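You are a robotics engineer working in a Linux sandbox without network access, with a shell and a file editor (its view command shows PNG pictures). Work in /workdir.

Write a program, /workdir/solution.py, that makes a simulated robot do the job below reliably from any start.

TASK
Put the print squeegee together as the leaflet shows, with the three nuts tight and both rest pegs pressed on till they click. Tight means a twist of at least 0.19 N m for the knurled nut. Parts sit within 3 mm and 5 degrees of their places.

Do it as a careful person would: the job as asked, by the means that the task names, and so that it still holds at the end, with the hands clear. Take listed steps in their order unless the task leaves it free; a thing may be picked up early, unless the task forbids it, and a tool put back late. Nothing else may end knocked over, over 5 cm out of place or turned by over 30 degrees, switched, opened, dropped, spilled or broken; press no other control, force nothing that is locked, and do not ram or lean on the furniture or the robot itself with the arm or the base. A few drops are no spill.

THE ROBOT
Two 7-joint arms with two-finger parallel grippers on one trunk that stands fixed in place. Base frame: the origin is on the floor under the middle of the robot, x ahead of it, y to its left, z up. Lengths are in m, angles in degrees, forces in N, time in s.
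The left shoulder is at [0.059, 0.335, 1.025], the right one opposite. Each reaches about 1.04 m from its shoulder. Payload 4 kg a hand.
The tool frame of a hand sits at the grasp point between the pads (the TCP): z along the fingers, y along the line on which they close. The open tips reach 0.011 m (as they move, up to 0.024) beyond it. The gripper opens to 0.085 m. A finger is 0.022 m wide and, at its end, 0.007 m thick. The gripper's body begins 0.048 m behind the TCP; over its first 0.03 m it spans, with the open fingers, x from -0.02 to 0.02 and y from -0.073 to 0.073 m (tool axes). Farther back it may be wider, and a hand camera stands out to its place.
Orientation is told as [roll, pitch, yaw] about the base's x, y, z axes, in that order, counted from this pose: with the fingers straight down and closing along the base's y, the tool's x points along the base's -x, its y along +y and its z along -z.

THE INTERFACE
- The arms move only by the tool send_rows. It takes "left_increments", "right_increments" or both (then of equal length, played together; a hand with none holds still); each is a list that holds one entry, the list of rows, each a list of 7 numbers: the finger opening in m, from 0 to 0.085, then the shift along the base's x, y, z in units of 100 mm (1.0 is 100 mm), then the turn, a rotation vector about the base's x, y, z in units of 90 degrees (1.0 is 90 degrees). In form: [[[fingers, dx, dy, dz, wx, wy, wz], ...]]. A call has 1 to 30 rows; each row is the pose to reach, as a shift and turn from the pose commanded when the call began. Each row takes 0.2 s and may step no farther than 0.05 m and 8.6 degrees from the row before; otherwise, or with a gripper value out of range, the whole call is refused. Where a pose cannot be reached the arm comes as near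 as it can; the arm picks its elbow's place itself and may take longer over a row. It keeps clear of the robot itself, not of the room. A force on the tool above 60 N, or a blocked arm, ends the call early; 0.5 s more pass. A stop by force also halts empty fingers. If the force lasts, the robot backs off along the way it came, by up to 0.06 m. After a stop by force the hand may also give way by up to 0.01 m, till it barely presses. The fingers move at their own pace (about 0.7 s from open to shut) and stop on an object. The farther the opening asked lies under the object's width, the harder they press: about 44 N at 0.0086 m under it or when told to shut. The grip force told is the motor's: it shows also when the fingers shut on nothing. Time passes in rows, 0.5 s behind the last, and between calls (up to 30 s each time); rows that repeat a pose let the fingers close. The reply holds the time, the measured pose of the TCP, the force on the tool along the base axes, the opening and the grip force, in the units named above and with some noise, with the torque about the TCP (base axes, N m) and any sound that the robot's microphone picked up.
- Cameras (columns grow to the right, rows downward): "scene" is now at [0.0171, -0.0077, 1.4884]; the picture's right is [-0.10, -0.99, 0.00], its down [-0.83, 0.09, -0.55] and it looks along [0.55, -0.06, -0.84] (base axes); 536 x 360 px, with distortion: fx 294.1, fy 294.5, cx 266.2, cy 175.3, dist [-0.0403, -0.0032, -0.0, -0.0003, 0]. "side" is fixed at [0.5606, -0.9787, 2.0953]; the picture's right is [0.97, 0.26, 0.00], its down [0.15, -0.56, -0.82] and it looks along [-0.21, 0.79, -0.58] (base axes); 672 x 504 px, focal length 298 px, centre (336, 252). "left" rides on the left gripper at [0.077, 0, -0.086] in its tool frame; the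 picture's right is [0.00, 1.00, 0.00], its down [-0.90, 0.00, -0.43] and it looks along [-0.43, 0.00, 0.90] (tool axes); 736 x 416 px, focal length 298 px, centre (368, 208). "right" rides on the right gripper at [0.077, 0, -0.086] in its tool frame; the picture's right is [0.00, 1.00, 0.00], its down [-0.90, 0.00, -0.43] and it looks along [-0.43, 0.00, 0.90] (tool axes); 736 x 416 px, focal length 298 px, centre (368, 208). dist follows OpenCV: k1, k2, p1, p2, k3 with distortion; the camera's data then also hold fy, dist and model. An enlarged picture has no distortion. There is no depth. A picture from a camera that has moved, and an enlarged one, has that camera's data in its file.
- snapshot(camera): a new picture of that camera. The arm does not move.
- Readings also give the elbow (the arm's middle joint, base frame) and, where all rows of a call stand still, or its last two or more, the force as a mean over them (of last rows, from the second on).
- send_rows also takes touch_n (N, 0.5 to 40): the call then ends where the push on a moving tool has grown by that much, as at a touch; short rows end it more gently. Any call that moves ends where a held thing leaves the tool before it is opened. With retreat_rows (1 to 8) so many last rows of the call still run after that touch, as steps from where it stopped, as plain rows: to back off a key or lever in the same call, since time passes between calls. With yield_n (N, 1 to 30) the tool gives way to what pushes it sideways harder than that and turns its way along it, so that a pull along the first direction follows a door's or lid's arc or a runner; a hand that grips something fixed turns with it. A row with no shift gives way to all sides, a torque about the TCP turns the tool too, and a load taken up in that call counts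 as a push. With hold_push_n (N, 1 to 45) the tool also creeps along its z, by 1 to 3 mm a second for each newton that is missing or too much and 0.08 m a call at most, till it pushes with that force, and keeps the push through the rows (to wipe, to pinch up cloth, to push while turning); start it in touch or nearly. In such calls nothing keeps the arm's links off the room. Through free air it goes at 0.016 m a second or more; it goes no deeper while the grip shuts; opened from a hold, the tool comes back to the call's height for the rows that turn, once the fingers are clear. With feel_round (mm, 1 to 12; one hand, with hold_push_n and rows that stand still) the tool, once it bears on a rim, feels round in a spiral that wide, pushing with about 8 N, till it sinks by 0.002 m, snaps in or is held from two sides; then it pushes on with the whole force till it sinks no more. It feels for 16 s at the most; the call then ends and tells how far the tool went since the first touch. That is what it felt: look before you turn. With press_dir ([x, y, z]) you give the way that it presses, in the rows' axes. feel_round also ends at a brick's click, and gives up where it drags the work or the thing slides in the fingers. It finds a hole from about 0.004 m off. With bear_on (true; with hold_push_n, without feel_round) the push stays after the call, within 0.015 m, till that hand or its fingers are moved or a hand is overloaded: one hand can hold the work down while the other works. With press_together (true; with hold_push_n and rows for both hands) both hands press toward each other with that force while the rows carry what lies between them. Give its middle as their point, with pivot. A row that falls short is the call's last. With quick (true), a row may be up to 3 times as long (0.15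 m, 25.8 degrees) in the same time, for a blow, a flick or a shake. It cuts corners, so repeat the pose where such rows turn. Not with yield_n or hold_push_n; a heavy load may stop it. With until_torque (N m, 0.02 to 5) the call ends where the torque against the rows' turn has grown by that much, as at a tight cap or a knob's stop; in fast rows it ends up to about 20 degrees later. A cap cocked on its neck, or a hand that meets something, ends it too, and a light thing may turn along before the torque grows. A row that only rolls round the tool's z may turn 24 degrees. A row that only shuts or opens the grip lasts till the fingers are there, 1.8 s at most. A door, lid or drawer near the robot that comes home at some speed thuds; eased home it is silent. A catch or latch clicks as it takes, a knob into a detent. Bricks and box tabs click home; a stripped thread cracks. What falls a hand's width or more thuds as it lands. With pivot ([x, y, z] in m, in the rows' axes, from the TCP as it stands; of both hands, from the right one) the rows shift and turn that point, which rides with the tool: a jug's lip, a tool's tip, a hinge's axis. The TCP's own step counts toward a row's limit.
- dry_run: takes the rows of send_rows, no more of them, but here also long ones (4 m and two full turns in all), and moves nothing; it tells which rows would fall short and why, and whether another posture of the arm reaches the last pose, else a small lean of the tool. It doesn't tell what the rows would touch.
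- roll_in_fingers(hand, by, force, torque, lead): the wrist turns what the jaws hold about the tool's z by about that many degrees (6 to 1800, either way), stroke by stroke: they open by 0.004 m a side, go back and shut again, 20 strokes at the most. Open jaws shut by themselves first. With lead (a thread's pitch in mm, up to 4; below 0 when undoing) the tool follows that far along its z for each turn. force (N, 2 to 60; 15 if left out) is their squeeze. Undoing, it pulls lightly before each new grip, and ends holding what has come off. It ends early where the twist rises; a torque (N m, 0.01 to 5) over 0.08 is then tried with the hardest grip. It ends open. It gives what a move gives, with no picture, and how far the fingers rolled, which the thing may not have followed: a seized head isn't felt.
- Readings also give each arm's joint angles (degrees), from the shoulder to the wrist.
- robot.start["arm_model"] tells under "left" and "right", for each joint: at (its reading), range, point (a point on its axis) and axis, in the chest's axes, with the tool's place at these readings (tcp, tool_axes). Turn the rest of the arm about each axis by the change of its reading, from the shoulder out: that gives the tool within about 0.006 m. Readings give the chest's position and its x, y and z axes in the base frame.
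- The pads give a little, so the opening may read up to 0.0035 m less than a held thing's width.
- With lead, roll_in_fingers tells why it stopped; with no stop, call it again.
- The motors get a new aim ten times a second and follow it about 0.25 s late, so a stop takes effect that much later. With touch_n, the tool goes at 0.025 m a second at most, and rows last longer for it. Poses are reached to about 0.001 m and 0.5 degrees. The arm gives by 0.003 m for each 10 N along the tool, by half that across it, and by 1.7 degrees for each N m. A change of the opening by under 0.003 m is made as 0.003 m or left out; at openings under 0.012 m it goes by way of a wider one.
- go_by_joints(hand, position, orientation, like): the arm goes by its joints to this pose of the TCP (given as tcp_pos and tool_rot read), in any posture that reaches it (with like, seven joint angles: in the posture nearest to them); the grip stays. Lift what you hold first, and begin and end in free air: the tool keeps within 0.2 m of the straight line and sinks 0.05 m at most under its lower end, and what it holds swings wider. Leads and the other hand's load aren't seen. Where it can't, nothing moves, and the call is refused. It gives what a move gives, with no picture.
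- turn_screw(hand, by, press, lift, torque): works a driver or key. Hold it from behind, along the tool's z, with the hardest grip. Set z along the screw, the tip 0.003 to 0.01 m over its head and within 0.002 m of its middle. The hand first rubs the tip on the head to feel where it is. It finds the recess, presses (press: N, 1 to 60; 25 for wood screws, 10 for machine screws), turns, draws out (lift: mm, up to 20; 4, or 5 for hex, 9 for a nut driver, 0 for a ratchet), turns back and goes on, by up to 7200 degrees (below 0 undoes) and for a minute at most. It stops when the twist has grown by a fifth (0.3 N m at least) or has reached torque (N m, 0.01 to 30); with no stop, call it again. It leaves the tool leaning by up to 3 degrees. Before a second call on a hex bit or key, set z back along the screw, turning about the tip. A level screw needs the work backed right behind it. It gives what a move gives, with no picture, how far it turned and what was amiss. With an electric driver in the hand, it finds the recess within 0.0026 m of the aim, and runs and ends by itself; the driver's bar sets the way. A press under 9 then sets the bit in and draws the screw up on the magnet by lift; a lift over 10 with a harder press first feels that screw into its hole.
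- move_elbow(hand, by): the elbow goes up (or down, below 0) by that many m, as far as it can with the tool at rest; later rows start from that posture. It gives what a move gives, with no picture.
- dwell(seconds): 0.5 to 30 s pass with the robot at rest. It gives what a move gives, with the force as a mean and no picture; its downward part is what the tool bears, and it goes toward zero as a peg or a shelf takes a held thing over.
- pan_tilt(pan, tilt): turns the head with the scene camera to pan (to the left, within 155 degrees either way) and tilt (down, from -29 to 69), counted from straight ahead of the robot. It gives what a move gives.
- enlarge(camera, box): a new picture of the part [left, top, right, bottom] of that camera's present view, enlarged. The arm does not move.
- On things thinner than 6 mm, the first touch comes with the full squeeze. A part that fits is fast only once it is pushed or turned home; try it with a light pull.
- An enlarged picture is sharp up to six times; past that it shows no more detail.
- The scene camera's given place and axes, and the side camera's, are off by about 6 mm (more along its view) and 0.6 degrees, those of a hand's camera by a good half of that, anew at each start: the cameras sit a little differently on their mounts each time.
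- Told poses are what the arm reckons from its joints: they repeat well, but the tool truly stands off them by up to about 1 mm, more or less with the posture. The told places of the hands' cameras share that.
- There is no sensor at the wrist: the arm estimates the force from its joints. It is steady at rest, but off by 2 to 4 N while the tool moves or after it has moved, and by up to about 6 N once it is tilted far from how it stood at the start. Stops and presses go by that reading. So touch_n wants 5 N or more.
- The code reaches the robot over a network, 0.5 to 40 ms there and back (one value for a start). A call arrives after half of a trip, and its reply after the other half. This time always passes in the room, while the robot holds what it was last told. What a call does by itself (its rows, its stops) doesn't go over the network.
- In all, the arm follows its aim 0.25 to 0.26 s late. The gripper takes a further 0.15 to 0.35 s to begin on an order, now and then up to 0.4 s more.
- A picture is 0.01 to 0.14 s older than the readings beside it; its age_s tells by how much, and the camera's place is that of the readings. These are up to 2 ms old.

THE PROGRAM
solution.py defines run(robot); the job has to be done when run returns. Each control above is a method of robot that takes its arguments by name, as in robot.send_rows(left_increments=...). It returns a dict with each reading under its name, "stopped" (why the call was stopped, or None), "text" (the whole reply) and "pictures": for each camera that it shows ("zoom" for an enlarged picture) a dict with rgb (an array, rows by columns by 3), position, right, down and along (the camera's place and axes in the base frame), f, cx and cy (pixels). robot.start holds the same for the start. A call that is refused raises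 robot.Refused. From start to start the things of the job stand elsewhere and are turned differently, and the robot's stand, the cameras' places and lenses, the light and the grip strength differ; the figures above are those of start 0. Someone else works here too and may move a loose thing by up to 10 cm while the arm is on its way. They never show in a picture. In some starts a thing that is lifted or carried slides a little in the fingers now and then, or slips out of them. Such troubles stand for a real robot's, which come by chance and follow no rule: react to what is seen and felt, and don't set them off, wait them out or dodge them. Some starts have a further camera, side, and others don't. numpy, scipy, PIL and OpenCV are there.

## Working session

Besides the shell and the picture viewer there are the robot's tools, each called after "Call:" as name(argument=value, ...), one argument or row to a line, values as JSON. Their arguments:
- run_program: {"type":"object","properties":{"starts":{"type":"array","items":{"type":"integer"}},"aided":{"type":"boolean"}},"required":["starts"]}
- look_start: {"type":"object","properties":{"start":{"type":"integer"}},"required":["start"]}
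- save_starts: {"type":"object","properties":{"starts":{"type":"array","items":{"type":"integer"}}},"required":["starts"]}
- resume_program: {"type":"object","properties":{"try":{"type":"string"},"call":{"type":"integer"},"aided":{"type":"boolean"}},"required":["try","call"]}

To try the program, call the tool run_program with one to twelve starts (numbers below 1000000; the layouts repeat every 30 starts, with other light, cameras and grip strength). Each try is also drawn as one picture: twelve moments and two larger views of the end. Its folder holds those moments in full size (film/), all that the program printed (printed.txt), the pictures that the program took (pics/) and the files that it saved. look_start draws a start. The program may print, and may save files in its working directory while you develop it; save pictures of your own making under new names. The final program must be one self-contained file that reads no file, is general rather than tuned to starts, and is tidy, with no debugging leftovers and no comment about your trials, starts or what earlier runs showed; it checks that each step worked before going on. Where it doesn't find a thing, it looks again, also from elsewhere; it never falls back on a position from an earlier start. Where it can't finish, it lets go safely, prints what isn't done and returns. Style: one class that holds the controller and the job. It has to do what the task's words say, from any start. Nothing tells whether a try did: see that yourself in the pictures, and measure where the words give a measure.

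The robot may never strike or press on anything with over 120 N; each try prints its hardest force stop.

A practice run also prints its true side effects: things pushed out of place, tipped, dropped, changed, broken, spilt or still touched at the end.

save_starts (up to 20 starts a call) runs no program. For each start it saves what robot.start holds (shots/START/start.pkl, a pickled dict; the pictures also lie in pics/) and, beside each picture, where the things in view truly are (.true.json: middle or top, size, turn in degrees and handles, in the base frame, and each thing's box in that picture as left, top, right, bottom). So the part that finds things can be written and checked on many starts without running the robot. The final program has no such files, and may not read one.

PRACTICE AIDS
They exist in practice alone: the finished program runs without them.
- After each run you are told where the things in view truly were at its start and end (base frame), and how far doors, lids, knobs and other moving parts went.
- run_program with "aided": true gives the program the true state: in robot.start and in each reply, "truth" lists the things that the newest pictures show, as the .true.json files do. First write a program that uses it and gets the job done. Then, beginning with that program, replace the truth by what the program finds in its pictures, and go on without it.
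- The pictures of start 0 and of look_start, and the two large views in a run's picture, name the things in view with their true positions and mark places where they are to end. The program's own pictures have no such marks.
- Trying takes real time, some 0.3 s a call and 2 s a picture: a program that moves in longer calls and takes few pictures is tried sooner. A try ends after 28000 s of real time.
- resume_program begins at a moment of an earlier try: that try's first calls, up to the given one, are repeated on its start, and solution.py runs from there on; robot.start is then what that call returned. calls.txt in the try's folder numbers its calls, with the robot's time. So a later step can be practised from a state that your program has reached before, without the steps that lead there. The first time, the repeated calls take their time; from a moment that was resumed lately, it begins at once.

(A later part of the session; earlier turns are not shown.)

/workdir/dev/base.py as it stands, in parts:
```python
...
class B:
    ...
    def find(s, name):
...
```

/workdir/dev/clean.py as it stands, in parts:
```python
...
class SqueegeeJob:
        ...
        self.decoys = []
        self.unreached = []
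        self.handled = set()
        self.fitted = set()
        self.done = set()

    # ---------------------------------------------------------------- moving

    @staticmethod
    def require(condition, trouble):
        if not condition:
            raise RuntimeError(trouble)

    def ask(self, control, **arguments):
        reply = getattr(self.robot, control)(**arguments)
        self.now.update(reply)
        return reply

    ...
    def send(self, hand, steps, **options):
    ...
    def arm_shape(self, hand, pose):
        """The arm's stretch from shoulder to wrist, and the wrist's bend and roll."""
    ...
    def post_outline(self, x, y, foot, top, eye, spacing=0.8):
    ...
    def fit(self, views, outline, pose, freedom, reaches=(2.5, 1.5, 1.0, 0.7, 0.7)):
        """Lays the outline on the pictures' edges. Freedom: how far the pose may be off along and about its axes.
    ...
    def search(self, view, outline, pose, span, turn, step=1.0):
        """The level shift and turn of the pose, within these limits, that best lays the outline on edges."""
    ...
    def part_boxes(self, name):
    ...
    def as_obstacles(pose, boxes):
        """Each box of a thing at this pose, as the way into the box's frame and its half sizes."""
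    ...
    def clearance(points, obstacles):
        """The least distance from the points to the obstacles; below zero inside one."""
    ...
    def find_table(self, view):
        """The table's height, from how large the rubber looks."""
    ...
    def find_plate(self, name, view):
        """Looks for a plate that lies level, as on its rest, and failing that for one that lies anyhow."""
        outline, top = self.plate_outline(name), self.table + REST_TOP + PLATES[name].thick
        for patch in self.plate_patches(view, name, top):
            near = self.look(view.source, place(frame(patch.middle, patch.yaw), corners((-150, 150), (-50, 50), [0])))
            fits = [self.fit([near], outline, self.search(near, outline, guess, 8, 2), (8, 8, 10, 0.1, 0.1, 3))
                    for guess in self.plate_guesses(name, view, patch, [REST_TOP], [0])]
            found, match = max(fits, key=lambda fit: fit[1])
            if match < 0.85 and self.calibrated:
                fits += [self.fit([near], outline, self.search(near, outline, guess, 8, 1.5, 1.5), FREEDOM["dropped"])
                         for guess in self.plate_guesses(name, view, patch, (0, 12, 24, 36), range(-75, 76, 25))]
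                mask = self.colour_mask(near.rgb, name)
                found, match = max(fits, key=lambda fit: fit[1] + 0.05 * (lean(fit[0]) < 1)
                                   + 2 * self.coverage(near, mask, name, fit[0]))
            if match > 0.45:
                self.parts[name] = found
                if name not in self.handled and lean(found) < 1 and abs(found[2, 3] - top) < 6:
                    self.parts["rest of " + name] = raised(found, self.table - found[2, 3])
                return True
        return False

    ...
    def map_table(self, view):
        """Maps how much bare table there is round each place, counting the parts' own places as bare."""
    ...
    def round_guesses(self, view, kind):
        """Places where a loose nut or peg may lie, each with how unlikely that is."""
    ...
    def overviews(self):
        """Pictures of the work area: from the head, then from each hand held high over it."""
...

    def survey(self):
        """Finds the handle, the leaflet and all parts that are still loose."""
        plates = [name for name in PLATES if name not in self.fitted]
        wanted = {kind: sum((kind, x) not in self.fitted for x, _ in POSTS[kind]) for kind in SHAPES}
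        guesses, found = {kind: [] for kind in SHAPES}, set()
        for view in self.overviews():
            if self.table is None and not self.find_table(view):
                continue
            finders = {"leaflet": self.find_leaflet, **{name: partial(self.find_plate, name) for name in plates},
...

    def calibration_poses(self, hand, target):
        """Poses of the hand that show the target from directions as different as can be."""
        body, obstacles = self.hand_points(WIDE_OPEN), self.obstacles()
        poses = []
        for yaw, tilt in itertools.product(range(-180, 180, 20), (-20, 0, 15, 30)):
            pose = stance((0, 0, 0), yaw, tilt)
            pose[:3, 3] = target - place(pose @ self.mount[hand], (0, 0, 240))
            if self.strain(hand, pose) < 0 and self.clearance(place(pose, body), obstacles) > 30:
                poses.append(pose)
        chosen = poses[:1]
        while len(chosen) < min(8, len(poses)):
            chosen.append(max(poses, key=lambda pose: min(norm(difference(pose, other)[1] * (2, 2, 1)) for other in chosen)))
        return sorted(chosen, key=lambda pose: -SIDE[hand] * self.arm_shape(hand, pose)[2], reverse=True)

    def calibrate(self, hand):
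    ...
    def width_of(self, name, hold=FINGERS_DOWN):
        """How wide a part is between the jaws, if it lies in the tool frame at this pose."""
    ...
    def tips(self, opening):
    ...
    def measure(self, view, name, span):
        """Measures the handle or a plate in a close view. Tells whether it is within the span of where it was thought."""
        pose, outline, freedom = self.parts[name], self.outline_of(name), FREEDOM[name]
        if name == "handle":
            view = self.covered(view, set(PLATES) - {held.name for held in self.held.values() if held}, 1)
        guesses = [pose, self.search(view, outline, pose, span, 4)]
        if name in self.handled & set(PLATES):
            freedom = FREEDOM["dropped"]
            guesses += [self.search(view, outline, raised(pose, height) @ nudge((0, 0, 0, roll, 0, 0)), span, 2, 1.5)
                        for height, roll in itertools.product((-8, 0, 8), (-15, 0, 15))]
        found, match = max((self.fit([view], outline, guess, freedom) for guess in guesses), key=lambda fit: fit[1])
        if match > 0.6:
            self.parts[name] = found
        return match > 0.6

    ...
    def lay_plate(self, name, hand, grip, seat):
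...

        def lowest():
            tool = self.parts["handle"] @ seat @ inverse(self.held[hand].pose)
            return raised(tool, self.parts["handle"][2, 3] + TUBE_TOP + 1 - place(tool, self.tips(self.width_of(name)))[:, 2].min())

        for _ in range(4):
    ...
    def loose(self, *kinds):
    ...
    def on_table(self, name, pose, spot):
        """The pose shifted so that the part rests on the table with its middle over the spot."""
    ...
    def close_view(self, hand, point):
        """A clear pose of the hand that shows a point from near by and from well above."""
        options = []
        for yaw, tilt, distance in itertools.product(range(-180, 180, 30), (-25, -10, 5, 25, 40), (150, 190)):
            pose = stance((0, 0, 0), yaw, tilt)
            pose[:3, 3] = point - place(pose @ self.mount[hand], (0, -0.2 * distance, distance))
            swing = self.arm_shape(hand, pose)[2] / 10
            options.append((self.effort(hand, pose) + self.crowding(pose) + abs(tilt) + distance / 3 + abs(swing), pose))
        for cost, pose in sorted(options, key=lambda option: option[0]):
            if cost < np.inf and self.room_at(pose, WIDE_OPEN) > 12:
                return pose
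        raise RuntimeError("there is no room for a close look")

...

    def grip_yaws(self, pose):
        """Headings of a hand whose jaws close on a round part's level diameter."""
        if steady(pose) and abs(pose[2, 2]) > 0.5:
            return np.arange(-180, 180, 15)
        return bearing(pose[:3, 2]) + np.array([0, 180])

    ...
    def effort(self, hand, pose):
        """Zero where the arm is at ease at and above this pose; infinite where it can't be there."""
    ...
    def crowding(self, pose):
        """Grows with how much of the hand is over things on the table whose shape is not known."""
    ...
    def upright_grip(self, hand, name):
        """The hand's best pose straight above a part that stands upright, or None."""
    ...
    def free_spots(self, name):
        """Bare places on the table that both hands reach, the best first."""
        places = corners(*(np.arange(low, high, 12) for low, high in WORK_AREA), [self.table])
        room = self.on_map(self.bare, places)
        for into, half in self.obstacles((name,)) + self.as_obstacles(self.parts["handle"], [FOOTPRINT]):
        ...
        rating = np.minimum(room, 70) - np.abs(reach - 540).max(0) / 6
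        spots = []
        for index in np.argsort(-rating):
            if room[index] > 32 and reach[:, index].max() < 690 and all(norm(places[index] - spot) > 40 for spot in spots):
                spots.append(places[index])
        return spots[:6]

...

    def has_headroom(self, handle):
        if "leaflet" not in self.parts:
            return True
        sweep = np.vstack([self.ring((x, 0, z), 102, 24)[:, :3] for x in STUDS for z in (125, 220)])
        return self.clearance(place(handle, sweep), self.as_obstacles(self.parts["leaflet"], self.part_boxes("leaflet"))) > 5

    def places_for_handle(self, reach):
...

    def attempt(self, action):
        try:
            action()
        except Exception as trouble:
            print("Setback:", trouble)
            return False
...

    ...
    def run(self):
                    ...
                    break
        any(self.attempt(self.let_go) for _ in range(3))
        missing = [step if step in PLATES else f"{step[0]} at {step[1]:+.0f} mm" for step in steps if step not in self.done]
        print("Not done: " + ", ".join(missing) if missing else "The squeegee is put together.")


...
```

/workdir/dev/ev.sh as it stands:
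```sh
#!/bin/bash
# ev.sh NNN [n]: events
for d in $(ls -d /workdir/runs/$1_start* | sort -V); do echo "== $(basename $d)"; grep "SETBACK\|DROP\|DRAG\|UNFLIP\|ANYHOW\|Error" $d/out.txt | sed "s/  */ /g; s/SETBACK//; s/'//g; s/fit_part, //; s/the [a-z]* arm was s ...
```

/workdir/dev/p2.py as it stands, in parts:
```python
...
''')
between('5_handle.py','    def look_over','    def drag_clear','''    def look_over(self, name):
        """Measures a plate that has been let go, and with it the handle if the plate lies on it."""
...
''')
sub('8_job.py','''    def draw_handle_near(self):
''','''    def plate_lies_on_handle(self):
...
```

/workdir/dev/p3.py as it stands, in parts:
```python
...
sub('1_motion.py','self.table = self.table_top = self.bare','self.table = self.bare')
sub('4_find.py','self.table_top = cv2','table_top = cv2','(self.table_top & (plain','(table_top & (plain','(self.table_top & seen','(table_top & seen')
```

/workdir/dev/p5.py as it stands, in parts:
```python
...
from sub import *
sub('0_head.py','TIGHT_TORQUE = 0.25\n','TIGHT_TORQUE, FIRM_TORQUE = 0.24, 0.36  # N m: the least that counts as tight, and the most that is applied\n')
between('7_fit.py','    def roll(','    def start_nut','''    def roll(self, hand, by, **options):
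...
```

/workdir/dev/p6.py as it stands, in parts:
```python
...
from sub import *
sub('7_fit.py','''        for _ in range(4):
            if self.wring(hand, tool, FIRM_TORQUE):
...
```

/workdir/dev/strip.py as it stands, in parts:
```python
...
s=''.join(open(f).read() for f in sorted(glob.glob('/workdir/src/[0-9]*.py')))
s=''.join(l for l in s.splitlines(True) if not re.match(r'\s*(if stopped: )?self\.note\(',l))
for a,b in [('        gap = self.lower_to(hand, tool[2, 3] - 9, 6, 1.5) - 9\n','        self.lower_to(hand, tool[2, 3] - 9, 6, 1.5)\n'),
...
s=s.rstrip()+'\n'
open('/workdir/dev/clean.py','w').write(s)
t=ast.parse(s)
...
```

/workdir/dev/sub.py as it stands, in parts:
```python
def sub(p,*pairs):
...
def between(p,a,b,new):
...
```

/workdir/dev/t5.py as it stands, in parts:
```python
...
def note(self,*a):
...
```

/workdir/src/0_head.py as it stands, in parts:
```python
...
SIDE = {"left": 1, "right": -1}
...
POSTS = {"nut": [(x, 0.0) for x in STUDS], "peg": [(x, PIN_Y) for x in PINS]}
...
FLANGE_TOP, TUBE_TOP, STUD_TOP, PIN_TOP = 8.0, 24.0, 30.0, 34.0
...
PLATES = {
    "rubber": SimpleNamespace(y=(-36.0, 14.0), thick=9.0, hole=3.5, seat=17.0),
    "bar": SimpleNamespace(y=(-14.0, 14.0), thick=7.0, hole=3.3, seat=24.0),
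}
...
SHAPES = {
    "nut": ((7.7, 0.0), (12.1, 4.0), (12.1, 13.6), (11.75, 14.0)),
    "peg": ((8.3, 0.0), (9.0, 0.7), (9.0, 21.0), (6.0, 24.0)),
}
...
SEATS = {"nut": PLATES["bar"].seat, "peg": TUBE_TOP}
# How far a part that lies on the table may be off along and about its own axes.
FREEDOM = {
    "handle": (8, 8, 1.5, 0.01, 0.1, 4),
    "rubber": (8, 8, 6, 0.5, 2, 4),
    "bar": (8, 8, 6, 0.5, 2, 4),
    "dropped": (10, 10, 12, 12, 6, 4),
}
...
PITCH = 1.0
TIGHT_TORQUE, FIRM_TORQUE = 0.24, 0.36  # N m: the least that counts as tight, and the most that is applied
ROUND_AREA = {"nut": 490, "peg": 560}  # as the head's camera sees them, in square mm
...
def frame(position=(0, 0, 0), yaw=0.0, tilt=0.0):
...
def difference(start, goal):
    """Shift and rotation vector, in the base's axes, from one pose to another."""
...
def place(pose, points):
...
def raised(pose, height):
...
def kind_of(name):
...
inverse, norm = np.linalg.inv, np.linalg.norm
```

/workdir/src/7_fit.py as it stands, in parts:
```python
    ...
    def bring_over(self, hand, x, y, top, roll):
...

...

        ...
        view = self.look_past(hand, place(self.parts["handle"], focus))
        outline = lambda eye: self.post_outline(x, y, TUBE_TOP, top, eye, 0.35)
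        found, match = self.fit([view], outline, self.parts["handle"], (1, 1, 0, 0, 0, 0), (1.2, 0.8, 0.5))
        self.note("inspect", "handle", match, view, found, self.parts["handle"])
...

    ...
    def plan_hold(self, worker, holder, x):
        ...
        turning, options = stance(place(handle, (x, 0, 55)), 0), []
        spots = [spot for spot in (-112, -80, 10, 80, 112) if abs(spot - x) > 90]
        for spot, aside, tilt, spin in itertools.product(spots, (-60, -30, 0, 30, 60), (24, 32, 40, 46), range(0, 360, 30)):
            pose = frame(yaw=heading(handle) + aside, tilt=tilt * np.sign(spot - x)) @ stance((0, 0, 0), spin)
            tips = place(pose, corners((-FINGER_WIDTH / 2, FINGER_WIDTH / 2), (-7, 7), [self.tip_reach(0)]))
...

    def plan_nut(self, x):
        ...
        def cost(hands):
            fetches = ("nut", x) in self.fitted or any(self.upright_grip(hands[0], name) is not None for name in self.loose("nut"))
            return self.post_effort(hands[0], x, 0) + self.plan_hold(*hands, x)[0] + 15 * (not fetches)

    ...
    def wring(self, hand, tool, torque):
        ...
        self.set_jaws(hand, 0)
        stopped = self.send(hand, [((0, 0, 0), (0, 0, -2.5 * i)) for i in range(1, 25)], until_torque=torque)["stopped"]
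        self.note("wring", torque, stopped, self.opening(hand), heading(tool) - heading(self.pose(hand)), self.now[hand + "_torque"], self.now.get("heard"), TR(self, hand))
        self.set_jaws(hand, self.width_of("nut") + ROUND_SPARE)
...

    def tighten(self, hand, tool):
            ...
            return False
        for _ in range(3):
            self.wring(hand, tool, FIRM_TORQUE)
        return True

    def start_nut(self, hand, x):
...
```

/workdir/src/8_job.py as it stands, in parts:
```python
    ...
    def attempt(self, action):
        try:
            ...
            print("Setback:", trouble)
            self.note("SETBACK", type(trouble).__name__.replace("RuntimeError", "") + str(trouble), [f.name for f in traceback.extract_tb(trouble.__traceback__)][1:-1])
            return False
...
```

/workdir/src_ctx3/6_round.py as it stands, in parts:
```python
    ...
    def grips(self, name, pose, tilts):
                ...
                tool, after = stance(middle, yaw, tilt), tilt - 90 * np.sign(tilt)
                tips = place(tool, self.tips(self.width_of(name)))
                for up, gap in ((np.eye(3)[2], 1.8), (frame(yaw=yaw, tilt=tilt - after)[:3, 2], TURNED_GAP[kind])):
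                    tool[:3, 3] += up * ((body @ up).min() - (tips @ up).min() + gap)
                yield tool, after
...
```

```bash
cd /workdir && grep "wring" runs/040*/out.txt | sed 's/  */ /g; s/stopped in row \([0-9]*\) (\([lr]\).*measured one/STOP\2\1/' | cut -c1-120
```

```text
 455.6 wring0 309.0
 462.0 wring 0.24 STOPl3 24.8 3.5 [0.19, 0.04, -0.26] None 305.0
 467.6 wring 0.36 STOPl4 24.8 7.2 [-0.18, -0.21, -0.19] None 297.0
 475.0 wring 0.36 STOPl3 24.1 1.6 [-0.27, 0.07, -0.23] None 297.0
 479.9 wring 0.36 STOPl3 24.1 2.2 [-0.1, -0.21, -0.15] None 296.0
 705.2 wring0 137.0
 711.5 wring 0.24 STOPr3 24.8 4.7 [-0.23, 0.18, -0.23] None 137.0
 720.7 wring 0.36 STOPr10 24.5 21.0 [-0.1, 0.06, -0.17] None 129.0
 731.1 wring 0.36 None 24.5 59.2 [-0.05, 0.23, 0.15] None 122.0
 738.2 wring 0.36 STOPr2 24.5 0.3 [-0.14, 0.49, -0.17] None 122.0
 747.3 wring 2.0 None 24.1 59.0 [-0.19, 0.54, 0.27] None 120.0
 758.0 wring 2.0 None 24.1 59.5 [-0.16, 0.23, 0.27] None 120.0
 770.6 wring 2.0 None 24.1 59.5 [-0.37, 0.31, 0.14] None 119.0
 782.4 wring 2.0 None 24.5 59.3 [-0.07, 0.2, 0.14] None 118.0
 795.4 wring 2.0 None 24.5 59.8 [-0.06, 0.28, 0.25] None 116.0
1047.5 wring0 6.0
1053.5 wring 0.24 STOPr2 24.5 1.3 [-0.23, 0.53, 0.05] None 3.0
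1060.3 wring 0.36 STOPr4 24.5 8.1 [-0.2, 0.1, -0.17] None 354.0
1065.6 wring 0.36 STOPr4 24.5 7.0 [-0.54, 0.25, -0.34] None 354.0
1071.4 wring 0.36 STOPr3 24.1 4.8 [-0.37, 0.2, -0.13] None 354.0
1083.2 wring 2.0 None 24.8 59.3 [-0.46, 0.32, 0.1] None 348.0
1093.6 wring 2.0 None 24.8 59.5 [-0.13, 0.3, 0.19] None 346.0
1107.3 wring 2.0 None 24.8 59.2 [-0.35, 0.05, 0.16] None 345.0
1118.0 wring 2.0 None 24.8 59.7 [-0.26, 0.4, 0.18] None 344.0
1131.2 wring 2.0 None 24.8 59.1 [-0.34, 0.57, 0.33] None 343.0
```

```bash
cd /workdir && cat > dev/p7.py <<'E'
import sys; sys.path.insert(0,'/workdir/dev')
from sub import *
sub('0_head.py','0.24, 0.36  # N m: the least that counts as tight, and the most that is applied','0.24, 0.4  # N m: the least that counts as tight, and the most that is asked for')
between('4_find.py','    def survey(self)','    def calibration_poses','''    def find_rounds(self, kind, guesses, view):
        """Takes the likeliest places in this and the earlier views for the loose nuts or pegs. Tells if all are sure."""
        wanted = sum((kind, x) not in self.fitted for x, _ in POSTS[kind])
        self.parts = {name: pose for name, pose in self.parts.items() if kind_of(name) != kind}
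        guesses += self.round_guesses(view, kind)
        chosen = []
        for doubt, middle in sorted(guesses, key=lambda guess: guess[0]):
            if doubt < 2.5 and len(chosen) < wanted and all(norm(middle - other) > 19 for _, other in chosen):
                chosen.append((doubt, middle))
                self.parts[f"{kind} {len(chosen)}"] = self.on_table(kind, frame(tilt=90 * (kind == "peg")), middle)
        return sum(doubt < 1.2 for doubt, _ in chosen) == wanted

    def survey(self):
        """Finds the handle, the leaflet and all parts that are still loose, from as many sides as it takes."""
        plates = [name for name in PLATES if name not in self.fitted]
        missing = {"leaflet": self.find_leaflet, **{name: partial(self.find_plate, name) for name in plates},
                   "handle": self.find_handle}
        guesses = {kind: [] for kind in SHAPES}
        for view in self.overviews():
            if self.table is None and not self.find_table(view):
                continue
            missing = {name: find for name, find in missing.items() if not find(view)}
            if "handle" not in self.parts:
                continue
            sure = [self.find_rounds(kind, guesses[kind], view) for kind in SHAPES]
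            if self.bare is None:
                self.map_table(view)
            if all(sure) and not missing:
                break
        self.note("survey", list(missing), {n: p[:3, 3].round().tolist() for n, p in self.parts.items()})
        self.require("handle" in self.parts, "the handle is nowhere to be seen")
        for name in plates:
            self.require(name not in missing, f"the {name} is nowhere to be seen")

''')
sub('4_find.py','''            chosen.append(max(poses, key=lambda pose: min(norm(difference(pose, other)[1] * (2, 2, 1)) for other in chosen)))
        return sorted(chosen, key=lambda pose: -SIDE[hand] * self.arm_shape(hand, pose)[2], reverse=True)
''','''            novelty = [min(norm(difference(pose, other)[1] * (2, 2, 1)) for other in chosen) for pose in poses]
            chosen.append(poses[np.argmax(novelty)])
        return sorted(chosen, key=lambda pose: SIDE[hand] * self.arm_shape(hand, pose)[2])
''','''Takes the likeliest places in this and the earlier views for the loose nuts or pegs. Tells if all are sure.''',
'''Places the loose nuts or pegs by the best guesses from this and earlier views. Tells if all are sure.''',
'''        fits = [self.fit([near], outline, self.search(near, outline, guess, 8, 2), (8, 8, 10, 0.1, 0.1, 3))''','''        fits = [self.fit([near], outline, self.search(near, outline, guess, 8, 2), FREEDOM["level"])''')
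sub('0_head.py','''    "dropped": (10''','''    "level": (8, 8, 10, 0.1, 0.1, 3),
    "dropped": (10''','''# How far a part that lies on the table may be off along and about its own axes.''','''# How far the handle or a plate may be off along and about its own axes; a plate seen from afar is level or dropped.''')
sub('5_handle.py','''Measures the handle or a plate in a close view. Tells whether it is within the span of where it was thought.''','''Measures the handle or a plate in a close view. Tells whether it was found within the span.''',
'''            return raised(tool, self.parts["handle"][2, 3] + TUBE_TOP + 1 - place(tool, self.tips(self.width_of(name)))[:, 2].min())
''','''            tips = place(tool, self.tips(self.width_of(name)))
            return raised(tool, self.parts["handle"][2, 3] + TUBE_TOP + 1 - tips[:, 2].min())
''','''        def lowest():
''','''        def lowest():
            """The hand's pose with the holes over the studs and the fingertips just clear of the tube's top."""
''')
sub('6_round.py','''            swing = self.arm_shape(hand, pose)[2] / 10
            options.append((self.effort(hand, pose) + self.crowding(pose) + abs(tilt) + distance / 3 + abs(swing), pose))
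''','''            swing = abs(self.arm_shape(hand, pose)[2]) / 10
            options.append((self.effort(hand, pose) + self.crowding(pose) + abs(tilt) + distance / 3 + swing, pose))
''','''        spots = []
        for index in np.argsort(-rating):
            if room[index] > 32 and reach[:, index].max() < 690 and all(norm(places[index] - spot) > 40 for spot in spots):
''','''        usable, spots = (room > 32) & (reach.max(0) < 690), []
        for index in np.argsort(-rating):
            if usable[index] and all(norm(places[index] - spot) > 40 for spot in spots):
''','''    def grip_yaws(self, pose):''','''    @staticmethod
    def grip_yaws(pose):''')
sub('7_fit.py','''        for spot, aside, tilt, spin in itertools.product(spots, (-60, -30, 0, 30, 60), (24, 32, 40, 46), range(0, 360, 30)):
''','''        for spot, aside, tilt, spin in itertools.product(spots, range(-60, 61, 30), (24, 32, 40, 46), range(0, 360, 30)):
'''.replace('range(-60, 61, 30), (24, 32, 40, 46), range(0, 360, 30)):','range(-60, 61, 30), tilts, range(0, 360, 30)):'),
'''        spots = [spot for spot in (-112, -80, 10, 80, 112) if abs(spot - x) > 90]
''','''        spots, tilts = [spot for spot in (-112, -80, 10, 80, 112) if abs(spot - x) > 90], (24, 32, 40, 46)
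''','''            fetches = ("nut", x) in self.fitted or any(self.upright_grip(hands[0], name) is not None for name in self.loose("nut"))
''','''            grips = (self.upright_grip(hands[0], name) for name in self.loose("nut"))
            fetches = ("nut", x) in self.fitted or any(grip is not None for grip in grips)
''','''        outline = lambda eye: self.post_outline(x, y, TUBE_TOP, top, eye, 0.35)
''','''        outline = partial(self.post_outline, x, y, TUBE_TOP, top, spacing=0.35)
''','''        stopped = self.send(hand, [((0, 0, 0), (0, 0, -2.5 * i)) for i in range(1, 25)], until_torque=torque)["stopped"]
''','''        steps = [((0, 0, 0), (0, 0, -2.5 * i)) for i in range(1, 25)]
        stopped = self.send(hand, steps, until_torque=torque)["stopped"]
''')
sub('8_job.py','''        return self.clearance(place(handle, sweep), self.as_obstacles(self.parts["leaflet"], self.part_boxes("leaflet"))) > 5
''','''        leaflet = self.as_obstacles(self.parts["leaflet"], self.part_boxes("leaflet"))
        return self.clearance(place(handle, sweep), leaflet) > 5
''','''        missing = [step if step in PLATES else f"{step[0]} at {step[1]:+.0f} mm" for step in steps if step not in self.done]
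''','''        missing = [step if step in PLATES else f"{step[0]} at {step[1]:+.0f} mm"
                   for step in steps if step not in self.done]
''','''    def attempt(self, action):
''','''    def attempt(self, action):
        """Tells whether the action went through; prints what kept it from that."""
''','''        any(self.attempt(self.let_go) for _ in range(3))
''','''        for _ in range(3):
            if self.attempt(self.let_go):
                break
''','''    def has_headroom(self, handle):
''','''    def has_headroom(self, handle):
        """Whether a hand can turn over each stud of a handle at this pose without meeting the leaflet."""
''')
E
python3 dev/p7.py; python3 dev/strip.py; sed -n 1,80p dev/clean.py | grep -n "^#\|#"
```

```text
unused in attempt {'self'}
1889 lines False False
23:WRIST_MIDDLE = 40.0  # what the last joint reads where the wrist's roll counts as zero
25:EASY_REACH = 707.0  # from the shoulder, on the level, with the fingers straight down
40:# Round parts, as (radius, height) pairs.
45:STANDING_GRIP = {"nut": 10.5, "peg": 17.0}  # fingertips below the top
46:TURNED_GAP = {"nut": 0.5, "peg": 3.0}  # under the fingertips, when a turned part meets the table
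47:PLATE_SPARE, ROUND_SPARE, TIGHT_SPARE = 14.0, 11.0, 6.0  # how much wider than a part the jaws open
48:TURNING_TILTS = (54, -36)  # of the hand, before and after it turns a part by a right angle
50:# How far the handle or a plate may be off along and about its own axes; a plate seen from afar is level or dropped.
58:# Things that stay where they are, as boxes in their own frames.
72:TIGHT_TORQUE, FIRM_TORQUE = 0.24, 0.4  # N m: the least that counts as tight, and the most that is asked for
73:ROUND_AREA = {"nut": 490, "peg": 560}  # as the head's camera sees them, in square mm
74:# Range of hue, least saturation and least brightness, against the table's grey.
79:    "nut": [(28, 64, 0.48, 0), (50, 75, 0.17, 1.25)],  # brass, and the glare on it
```

```bash
cd /workdir && sed -i 's/        self.note("wring", torque, stopped, self.opening(hand), heading(tool) - heading(self.pose(hand)), self.now\[hand + "_torque"\], self.now.get("heard"), TR(self, hand))/        self.note("wring", torque, (stopped or "-")[:18], self.opening(hand), self.now[hand + "_torque"], self.now.get("heard"))/' src/7_fit.py && sed -i 's/^    def attempt(self, action):/    @staticmethod\n    def attempt(action):/' src/8_job.py && sed -i 's/self.note("SETBACK", /NOTE("SETBACK", /' src/8_job.py && sed -i 's/(if stopped: )?self\\.note\\(/(if stopped: )?(self\\.note|NOTE)\\(/' dev/strip.py && cat >> dev/tail.py <<'E'
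_init=SqueegeeJob.__init__
def __init(self,robot):
    global JOB
    JOB=self; _init(self,robot)
SqueegeeJob.__init__=__init
def NOTE(*a): JOB.note(*a)
_res=resumed
def resumed(robot,path,start):
    global JOB
    JOB=_res(robot,path,start); return JOB
E
python3 dev/strip.py; dev/mk.sh dev/full.py
```

```text
1890 lines False False
```

Call:
run_program(
  starts=[68,69,70,71,72,73],
)

```text
start 68: the program ran to its end; ended at 1378 s after 546 calls; force stops 0; side effects: none; picture: runs/041_start68/film.png
truly, at the start (base frame, m): squeegee handle middle [0.656, -0.185, 0.757], turned -42.0 degrees; squeegee rubber middle [0.544, -0.286, 0.756], turned -51.0 degrees; clamp bar middle [0.67, -0.057, 0.755], turned -47.0 degrees; knurled nut middle [0.898, -0.299, 0.747], turned -93.0 degrees; knurled nut middle [0.668, -0.303, 0.747], turned 142.0 degrees; knurled nut middle [0.842, -0.282, 0.747], turned -104.0 degrees; rest peg middle [0.488, -0.058, 0.749], turned 111.0 degrees; rest peg middle [0.432, -0.126, 0.749], turned 119.0 degrees; batten rest middle [0.544, -0.286, 0.746], turned -51.0 degrees; motor plug middle [0.725, -0.529, 0.746], turned 45.0 degrees; batten rest middle [0.67, -0.057, 0.746], turned -47.0 degrees; motor plug middle [0.768, -0.485, 0.746], turned 45.0 degrees; motor plug middle [0.772, -0.532, 0.746], turned 45.0 degrees
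truly, at the end (base frame, m): squeegee handle middle [0.656, -0.184, 0.757], turned -42.0 degrees; squeegee rubber middle [0.635, -0.208, 0.752], turned -43.0 degrees; clamp bar middle [0.642, -0.2, 0.76], turned -43.0 degrees; knurled nut middle [0.708, -0.26, 0.771], turned -141.0 degrees; knurled nut middle [0.576, -0.139, 0.771], turned 135.0 degrees; knurled nut middle [0.642, -0.199, 0.771], turned -123.0 degrees; rest peg middle [0.701, -0.202, 0.776], turned 154.0 degrees; rest peg middle [0.634, -0.141, 0.776], turned 50.0 degrees; wire reel middle [0.693, 0.651, 0.914], turned -45.0 degrees; batten rest middle [0.544, -0.286, 0.746], turned -51.0 degrees; wired breadboard middle [0.746, 0.513, 0.91], turned -33.0 degrees; motor plug middle [0.725, -0.529, 0.746], turned 45.0 degrees; motor plug middle [0.768, -0.485, 0.746], turned 45.0 degrees; motor plug middle [0.772, -0.532, 0.746], turned 45.0 degrees
Setback: it found no way there; nothing moved
Setback: the peg 2 is not where it was seen
The squeegee is put together.

start 69: the program ran to its end; ended at 1256 s after 503 calls; force stops 0; side effects: none; picture: runs/041_start69/film.png
truly, at the start (base frame, m): squeegee handle middle [0.622, 0.074, 0.757], turned -44.0 degrees; squeegee rubber middle [0.485, -0.012, 0.756], turned -47.0 degrees; clamp bar middle [0.756, 0.092, 0.755], turned -46.0 degrees; knurled nut middle [0.78, -0.096, 0.747], turned -168.0 degrees; knurled nut middle [0.643, -0.203, 0.747], turned 132.0 degrees; knurled nut middle [0.687, -0.144, 0.747], turned 89.0 degrees; rest peg middle [0.624, -0.069, 0.749], turned -131.0 degrees; rest peg middle [0.596, 0.239, 0.749], turned -125.0 degrees; batten rest middle [0.485, -0.012, 0.746], turned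 -47.0 degrees; motor plug middle [0.725, -0.317, 0.746], turned 45.0 degrees; leaflet middle [0.83, 0.25, 0.873], turned -47.0 degrees; motor plug middle [0.768, -0.273, 0.746], turned 45.0 degrees; motor plug middle [0.772, -0.32, 0.746], turned 45.0 degrees; batten rest middle [0.756, 0.092, 0.746], turned -46.0 degrees; motor plug middle [0.812, -0.229, 0.746], turned 45.0 degrees; motor plug middle [0.816, -0.277, 0.746], turned 45.0 degrees
truly, at the end (base frame, m): squeegee handle middle [0.618, 0.077, 0.757], turned -45.0 degrees; squeegee rubber middle [0.595, 0.054, 0.752], turned -45.0 degrees; clamp bar middle [0.603, 0.062, 0.76], turned -45.0 degrees; knurled nut middle [0.666, -0.002, 0.771], turned 154.0 degrees; knurled nut middle [0.603, 0.062, 0.771], turned 70.0 degrees; knurled nut middle [0.539, 0.126, 0.771], turned 94.0 degrees; rest peg middle [0.661, 0.057, 0.776], turned -10.0 degrees; rest peg middle [0.598, 0.121, 0.776], turned 91.0 degrees; wired breadboard middle [0.746, 0.725, 0.91], turned -33.0 degrees; motor plug middle [0.725, -0.317, 0.746], turned 45.0 degrees
Setback: the nut 1 slipped out of the fingers
The squeegee is put together.

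start 70: the program ran to its end; ended at 1411 s after 563 calls; force stops 0; side effects: none; picture: runs/041_start70/film.png
truly, at the start (base frame, m): squeegee handle middle [0.604, -0.09, 0.757], turned -33.0 degrees; squeegee rubber middle [0.453, -0.124, 0.756], turned -44.0 degrees; clamp bar middle [0.69, -0.014, 0.755], turned -34.0 degrees; knurled nut middle [0.828, -0.13, 0.747], turned 24.0 degrees; knurled nut middle [0.667, -0.329, 0.747], turned -67.0 degrees; knurled nut middle [0.585, -0.229, 0.747], turned -68.0 degrees; rest peg middle [0.561, 0.092, 0.749], turned 1.0 degrees; rest peg middle [0.504, 0.118, 0.749], turned 162.0 degrees; batten rest middle [0.453, -0.124, 0.746], turned -44.0 degrees; leaflet middle [0.757, 0.158, 0.873], turned -49.0 degrees; batten rest middle [0.69, -0.014, 0.746], turned -34.0 degrees; motor plug middle [0.689, -0.423, 0.746], turned 45.0 degrees; motor plug middle [0.733, -0.379, 0.746], turned 45.0 degrees; motor plug middle [0.777, -0.335, 0.746], turned 45.0 degrees; motor plug middle [0.737, -0.426, 0.746], turned 45.0 degrees; motor plug middle [0.78, -0.383, 0.746], turned 45.0 degrees
truly, at the end (base frame, m): squeegee handle middle [0.599, -0.094, 0.757], turned -32.0 degrees; squeegee rubber middle [0.582, -0.12, 0.752], turned -32.0 degrees; clamp bar middle [0.588, -0.111, 0.76], turned -32.0 degrees; knurled nut middle [0.664, -0.16, 0.771], turned 5.0 degrees; knurled nut middle [0.588, -0.111, 0.771], turned -165.0 degrees; knurled nut middle [0.512, -0.063, 0.771], turned -149.0 degrees; rest peg middle [0.646, -0.103, 0.776], turned -160.0 degrees; rest peg middle [0.57, -0.055, 0.776], turned 19.0 degrees; wired breadboard middle [0.71, 0.619, 0.91], turned -33.0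 degrees; wire reel middle [0.657, 0.757, 0.914], turned -45.0 degrees; motor plug middle [0.689, -0.423, 0.746], turned 45.0 degrees; motor plug middle [0.737, -0.426, 0.746], turned 45.0 degrees; motor plug middle [0.733, -0.379, 0.746], turned 45.0 degrees; wire reel middle [0.838, 0.536, 0.914], turned -45.0 degrees; batten rest middle [0.453, -0.124, 0.746], turned -44.0 degrees; motor plug middle [0.78, -0.383, 0.746], turned 45.0 degrees
Setback: the left arm was stopped on its way: stopped in row 4 (left hand): the held thing left the tool; the commanded pose is now the measured one
Setback: the nut 2 is not where it was seen
Setback: the right arm was stopped on its way: stopped in row 17 (right hand): the held thing left the tool; the commanded pose is now the measured one
The squeegee is put together.

start 71: the program ran to its end; ended at 1358 s after 539 calls; force stops 0; side effects: none; picture: runs/041_start71/film.png
truly, at the start (base frame, m): squeegee handle middle [0.614, 0.057, 0.757], turned -42.0 degrees; squeegee rubber middle [0.537, -0.061, 0.756], turned -45.0 degrees; clamp bar middle [0.717, 0.11, 0.755], turned -51.0 degrees; knurled nut middle [0.705, -0.097, 0.747], turned -104.0 degrees; knurled nut middle [0.683, -0.234, 0.747], turned -69.0 degrees; knurled nut middle [0.659, -0.173, 0.747], turned 94.0 degrees; rest peg middle [0.478, -0.09, 0.749], turned 68.0 degrees; rest peg middle [0.515, 0.053, 0.749], turned 22.0 degrees; batten rest middle [0.537, -0.061, 0.746], turned -45.0 degrees; motor plug middle [0.725, -0.317, 0.746], turned 45.0 degrees; motor plug middle [0.768, -0.273, 0.746], turned 45.0 degrees; motor plug middle [0.772, -0.32, 0.746], turned 45.0 degrees; batten rest middle [0.717, 0.11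, 0.746], turned -51.0 degrees; motor plug middle [0.812, -0.229, 0.746], turned 45.0 degrees; motor plug middle [0.816, -0.277, 0.746], turned 45.0 degrees
truly, at the end (base frame, m): squeegee handle middle [0.614, 0.057, 0.757], turned -42.0 degrees; squeegee rubber middle [0.592, 0.033, 0.752], turned -43.0 degrees; clamp bar middle [0.6, 0.041, 0.76], turned -42.0 degrees; knurled nut middle [0.533, 0.102, 0.771], turned -74.0 degrees; knurled nut middle [0.666, -0.019, 0.771], turned 156.0 degrees; knurled nut middle [0.6, 0.042, 0.771], turned 52.0 degrees; rest peg middle [0.659, 0.039, 0.776], turned 103.0 degrees; rest peg middle [0.592, 0.1, 0.776], turned 93.0 degrees; wired breadboard middle [0.746, 0.725, 0.91], turned -33.0 degrees; motor plug middle [0.725, -0.317, 0.746], turned 45.0 degrees
Setback: the left arm was stopped on its way: stopped in row 4 (left hand): the held thing left the tool; the commanded pose is now the measured one
Setback: the right arm was stopped on its way: stopped in row 3 (right hand): the held thing left the tool; the commanded pose is now the measured one
The squeegee is put together.

start 72: the program ran to its end; ended at 1247 s after 492 calls; force stops 0; side effects: none; picture: runs/041_start72/film.png
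truly, at the start (base frame, m): squeegee handle middle [0.639, 0.02, 0.757], turned -38.0 degrees; squeegee rubber middle [0.525, -0.019, 0.756], turned -43.0 degrees; clamp bar middle [0.672, 0.163, 0.755], turned -60.0 degrees; knurled nut middle [0.828, -0.028, 0.747], turned 6.0 degrees; knurled nut middle [0.531, -0.153, 0.747], turned 10.0 degrees; knurled nut middle [0.704, -0.183, 0.747], turned 13.0 degrees; rest peg middle [0.463, 0.172, 0.749], turned -129.0 degrees; rest peg middle [0.387, 0.104, 0.749], turned -113.0 degrees; batten rest middle [0.525, -0.019, 0.746], turned -43.0 degrees; batten rest middle [0.672, 0.163, 0.746], turned -60.0 degrees; motor plug middle [0.725, -0.317, 0.746], turned 45.0 degrees; motor plug middle [0.768, -0.273, 0.746], turned 45.0 degrees; leaflet middle [0.82, 0.262, 0.873], turned -42.0 degrees; motor plug middle [0.772, -0.32, 0.746], turned 45.0 degrees; motor plug middle [0.812, -0.229, 0.746], turned 45.0 degrees; motor plug middle [0.816, -0.277, 0.746], turned 45.0 degrees
truly, at the end (base frame, m): squeegee handle middle [0.628, 0.032, 0.757], turned -37.0 degrees; squeegee rubber middle [0.609, 0.007, 0.752], turned -38.0 degrees; clamp bar middle [0.616, 0.015, 0.76], turned -37.0 degrees; knurled nut middle [0.687, -0.039, 0.771], turned -74.0 degrees; knurled nut middle [0.544, 0.07, 0.771], turned -69.0 degrees; knurled nut middle [0.616, 0.015, 0.771], turned -47.0 degrees; rest peg middle [0.674, 0.018, 0.776], turned -14.0 degrees; rest peg middle [0.603, 0.073, 0.776], turned -11.0 degrees; wired breadboard middle [0.746, 0.725, 0.91], turned -33.0 degrees; motor plug middle [0.725, -0.317, 0.746], turned 45.0 degrees
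The squeegee is put together.

start 73: the program ran to its end; ended at 1243 s after 484 calls; force stops 0; side effects: none; picture: runs/041_start73/film.png
truly, at the start (base frame, m): squeegee handle middle [0.614, -0.082, 0.757], turned -47.0 degrees; squeegee rubber middle [0.462, -0.135, 0.756], turned -45.0 degrees; clamp bar middle [0.648, 0.019, 0.755], turned -45.0 degrees; knurled nut middle [0.607, -0.24, 0.747], turned -127.0 degrees; knurled nut middle [0.696, -0.318, 0.747], turned -86.0 degrees; knurled nut middle [0.737, -0.194, 0.747], turned 26.0 degrees; rest peg middle [0.461, -0.039, 0.749], turned 70.0 degrees; rest peg middle [0.491, 0.104, 0.749], turned -86.0 degrees; batten rest middle [0.648, 0.019, 0.746], turned -45.0 degrees; motor plug middle [0.689, -0.423, 0.746], turned 45.0 degrees; leaflet middle [0.786, 0.119, 0.873], turned -52.0 degrees; batten rest middle [0.462, -0.135, 0.746], turned -45.0 degrees; motor plug middle [0.733, -0.379, 0.746], turned 45.0 degrees; motor plug middle [0.737, -0.426, 0.746], turned 45.0 degrees; motor plug middle [0.777, -0.335, 0.746], turned 45.0 degrees; motor plug middle [0.78, -0.383, 0.746], turned 45.0 degrees
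truly, at the end (base frame, m): squeegee handle middle [0.609, -0.085, 0.757], turned -46.0 degrees; squeegee rubber middle [0.585, -0.107, 0.752], turned -46.0 degrees; clamp bar middle [0.593, -0.1, 0.76], turned -46.0 degrees; knurled nut middle [0.531, -0.035, 0.771], turned -113.0 degrees; knurled nut middle [0.593, -0.1, 0.771], turned 136.0 degrees; knurled nut middle [0.656, -0.165, 0.771], turned -23.0 degrees; rest peg middle [0.59, -0.041, 0.776], turned 94.0 degrees; rest peg middle [0.652, -0.106, 0.776], turned -170.0 degrees; wired breadboard middle [0.71, 0.619, 0.91], turned -33.0 degrees; wire reel middle [0.657, 0.757, 0.914], turned -45.0 degrees; motor plug middle [0.689, -0.423, 0.746], turned 45.0 degrees; motor plug middle [0.737, -0.426, 0.746], turned 45.0 degrees; motor plug middle [0.733, -0.379, 0.746], turned 45.0 degrees; batten rest middle [0.462, -0.136, 0.746], turned -45.0 degrees; wire reel middle [0.838, 0.536, 0.914], turned -45.0 degrees; motor plug middle [0.78, -0.383, 0.746], turned 45.0 degrees
Setback: the peg 1 is not where it was seen
The squeegee is put together.
```

```bash
cd /workdir && dev/ev.sh 041 | cut -c1-150; grep -B3 -A5 "no way there" runs/041_start68/out.txt | cut -c1-170; for d in runs/041*; do grep "gripped nut" $d/out.txt | head -1 | awk '{printf "%s: ", $NF}'; grep " wring " $d/out.txt | awk '{printf "%s%s ", $3, ($4=="-"?"-":"S")}'; echo; done; cat runs/041*/out.txt | grep -c crack
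```

```text
== 041_start68
1150.2 UNFLIP [27.6, 34.0, 83.2, 104.9, 144.5, -73.7, -4.7] [409.9 500.6 970.2 -0.2 -0.3 70.1]
1150.2  Refusedit found no way there; nothing moved [ask, ask, call]
1154.2  the peg 2 is not where it was seen [fit_peg, push_peg, take_upright, inspect_round]
1204.4 UNFLIP [28.0, 38.8, 88.9, 104.5, 140.1, -78.2, 0.2] [410. 500.3 970.1 -0.1 0.2 70.2]
1301.6 UNFLIP [-37.0, 16.3, -14.2, 102.7, -175.3, -61.4, -48.8] [ 410.5 -500.3 970.4 0. -0.3 -69.9]
== 041_start69
 218.4  the nut 1 slipped out of the fingers [fit_nut, start_nut, take_upright, shift, pick, check_hold]
1186.3 UNFLIP [25.6, 29.6, 76.1, 104.7, 149.5, -70.3, -10.3] [ 409.4 -500.3 969.6 -0.1 -0.1 -70. ]
== 041_start70
 190.9   4 (left hand): the held thing left the tool [fit_plate, lay_plate, inspect, travel, <genexpr>, follow]
 254.5  the nut 2 is not where it was seen [fit_nut, start_nut, take_upright, shift, pick, look_again]
1126.4   17 (right hand): the held thing left the tool [fit_peg, push_peg, take_upright, shift, set_down, travel, <genexpr>, 
1199.7 UNFLIP [25.8, 30.3, 77.2, 104.6, 148.6, -71.0, -9.4] [410.4 500.3 970.3 -0.1 0. 70.1]
1340.6 UNFLIP [-37.5, 16.4, -14.9, 102.7, -175.3, -61.4, -48.9] [ 411.1 -499.1 970.1 0.1 -0.1 -69.8]
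== 041_start71
 294.6   4 (left hand): the held thing left the tool [fit_nut, start_nut, bring_over, inspect, travel, <genexpr>, follow]
 617.4   3 (right hand): the held thing left the tool [fit_nut, start_nut, bring_over, inspect, travel, <genexpr>, follow]
== 041_start72
 236.2 ANYHOW 2.84 0.0
1071.6 UNFLIP [23.8, 26.7, 71.2, 104.8, 152.5, -68.1, -13.8] [ 410.2 -500. 970.1 0.3 -0.2 -70. ]
1184.2 UNFLIP [27.7, 35.3, 84.7, 104.7, 143.2, -74.9, -3.3] [ 410.3 -500.4 970. 0.2 -0.1 -70.1]
== 041_start73
 147.9  the peg 1 is not where it was seen [shift, inspect_round]
1169.1 UNFLIP [-36.9, 16.3, -14.0, 102.8, -175.4, -61.3, -48.5] [ 409.7 -500.4 969.7 -0. -0.2 -69.6]
1143.1    touch 8.18 0.2 [-0.9, 1.7, 3.2] []
1143.1 set down -0.82
1150.2 UNFLIP [27.6, 34.0, 83.2, 104.9, 144.5, -73.7, -4.7] [409.9 500.6 970.2  -0.2  -0.3  70.1]
1150.2 SETBACK Refusedit found no way there; nothing moved ['ask', 'ask', 'call']
1154.2 SETBACK the peg 2 is not where it was seen ['fit_part', 'fit_peg', 'push_peg', 'take_upright', 'inspect_round']
1159.0 leaflet 0.6569764
1165.6 v52_inspect_handle.jpg match 0.93 change [ 0.  0. -0. -0.  0.  0.] at [ 644.44 -200.08  738.79    0.      0.11  -42.81]
1165.6    [0.93, 0.93, 0.93, 0.37, 0.38, 0.19]
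1165.6    guess nut [536. 168.] 1172 47 39 0.63 0.33 1.99
25.7: 0.24S 0.4S 0.4S 0.4S 0.24S 0.4- 0.4- 0.4- 0.24S 0.4S 0.4S 0.4- 
34.3: 0.24S 0.4S 0.4S 0.4S 0.24S 0.4S 0.4- 0.4S 0.24S 0.4S 0.4- 0.4S 
28.5: 0.24S 0.4- 0.4- 0.4- 0.24S 0.4- 0.4S 0.4- 0.24S 0.4- 0.4- 0.4S 
27.1: 0.24- 0.24S 0.4- 0.4- 0.4- 0.24S 0.4- 0.4- 0.4- 0.24S 0.4S 0.4- 0.4S 
42.3: 0.24S 0.4S 0.4- 0.4S 0.24S 0.4S 0.4S 0.4S 0.24S 0.4S 0.4S 0.4S 
41.6: 0.24S 0.4S 0.4S 0.4S 0.24S 0.4S 0.4S 0.4S 0.24S 0.4S 0.4S 0.4S 
0
```

View /workdir/runs/041_start68/film.png

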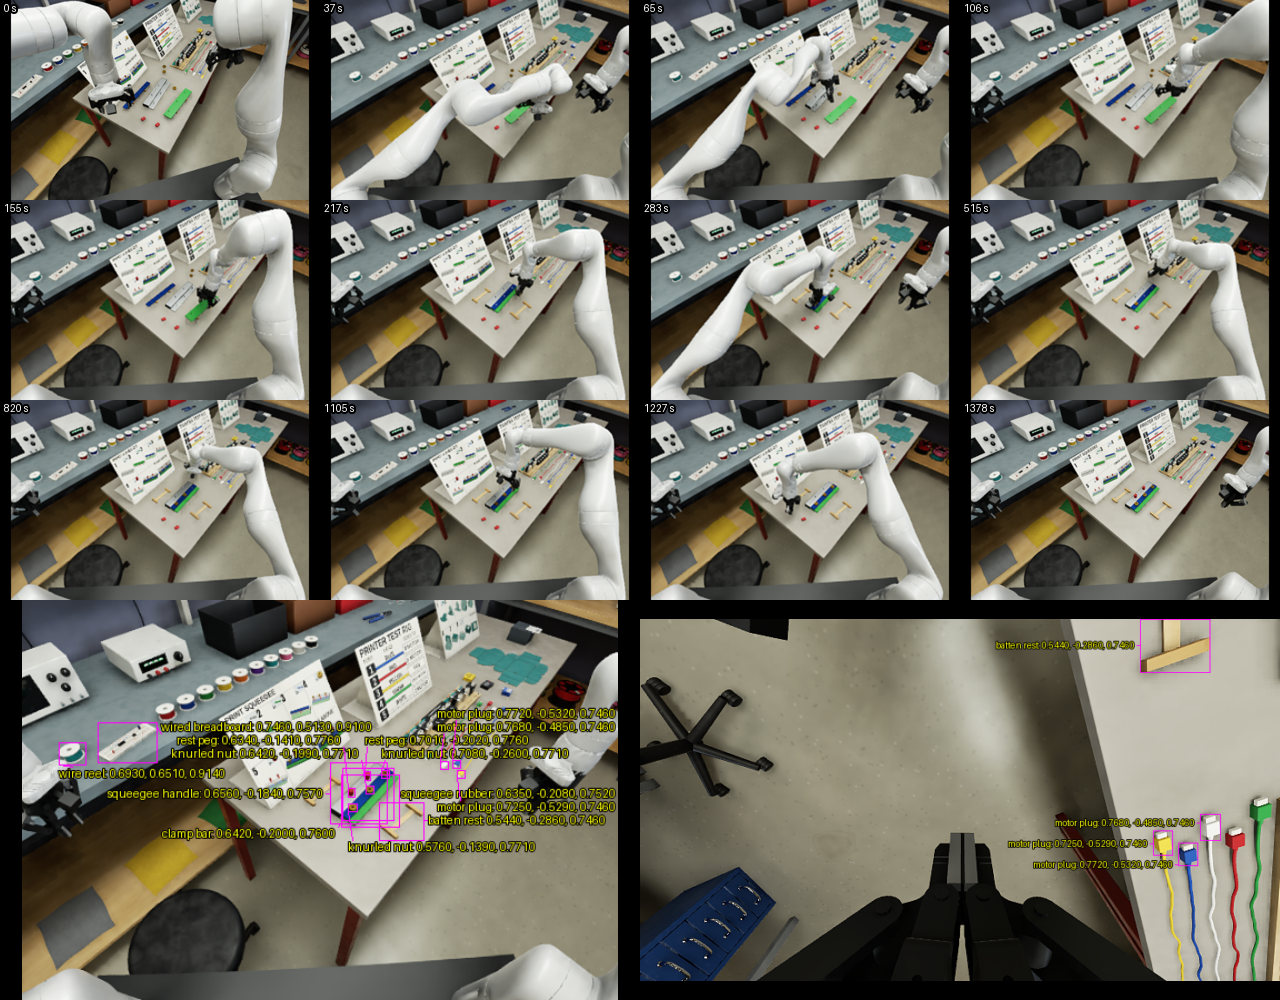

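```bash
cd /workdir && python3 dev/strip.py && cp dev/clean.py solution.py && python3 -m py_compile solution.py && grep -n -i "open(\|pickle\|note\|truth\|debug\|start [0-9]\|trial" solution.py; tail -62 solution.py; md5sum solution.py
```

```text
1890 lines False False
                self.unwind(hand)
        for hand in HANDS:
            if self.grips_still(hand):
                self.attempt(partial(self.set_down, hand, self.parts[self.held[hand].name]))
            if self.grips_still(hand):
                self.lower_to(hand, self.table, 6, 4)
                self.release(hand)
        for hand in sorted(HANDS, key=lambda hand: self.pose(hand)[2, 2], reverse=True):
            self.park(hand)
            self.parts.pop("turning hand", None)

    @staticmethod
    def attempt(action):
        """Tells whether the action went through; prints what kept it from that."""
        try:
            action()
        except Exception as trouble:
            print("Setback:", trouble)
            return False
        return True

    def work_at(self, step, action):
        """Does one step of the leaflet; after a setback, looks round afresh and tries again."""
        def again():
            self.let_go()
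            self.survey()

        for tries in range(12):
            if tries and not self.attempt(again):
                continue
            if self.attempt(action):
                self.done.add(step)
                self.unreached.clear()
                return True
        return False

    def fit_part(self, step):
        if not self.plate_lies_on_handle():
            self.draw_handle_near()
        for name in self.in_the_way(self.parts["handle"]) if step == "rubber" else ():
            self.shift(name)
        if step in PLATES:
            self.fit_plate(step)
        else:
            {"nut": self.fit_nut, "peg": self.fit_peg}[step[0]](step[1])

    def run(self):
        steps = [*PLATES, *((kind, x) for kind in POSTS for x, _ in POSTS[kind])]
        if any(self.attempt(self.prepare) for _ in range(4)):
            for step in steps:
                if not self.work_at(step, partial(self.fit_part, step)):
                    break
        for _ in range(3):
            if self.attempt(self.let_go):
                break
        missing = [step if step in PLATES else f"{step[0]} at {step[1]:+.0f} mm"
                   for step in steps if step not in self.done]
        print("Not done: " + ", ".join(missing) if missing else "The squeegee is put together.")


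def run(robot):
    SqueegeeJob(robot).run()
411e51dc18ef3772990a54c38db3d6f1  solution.py
```

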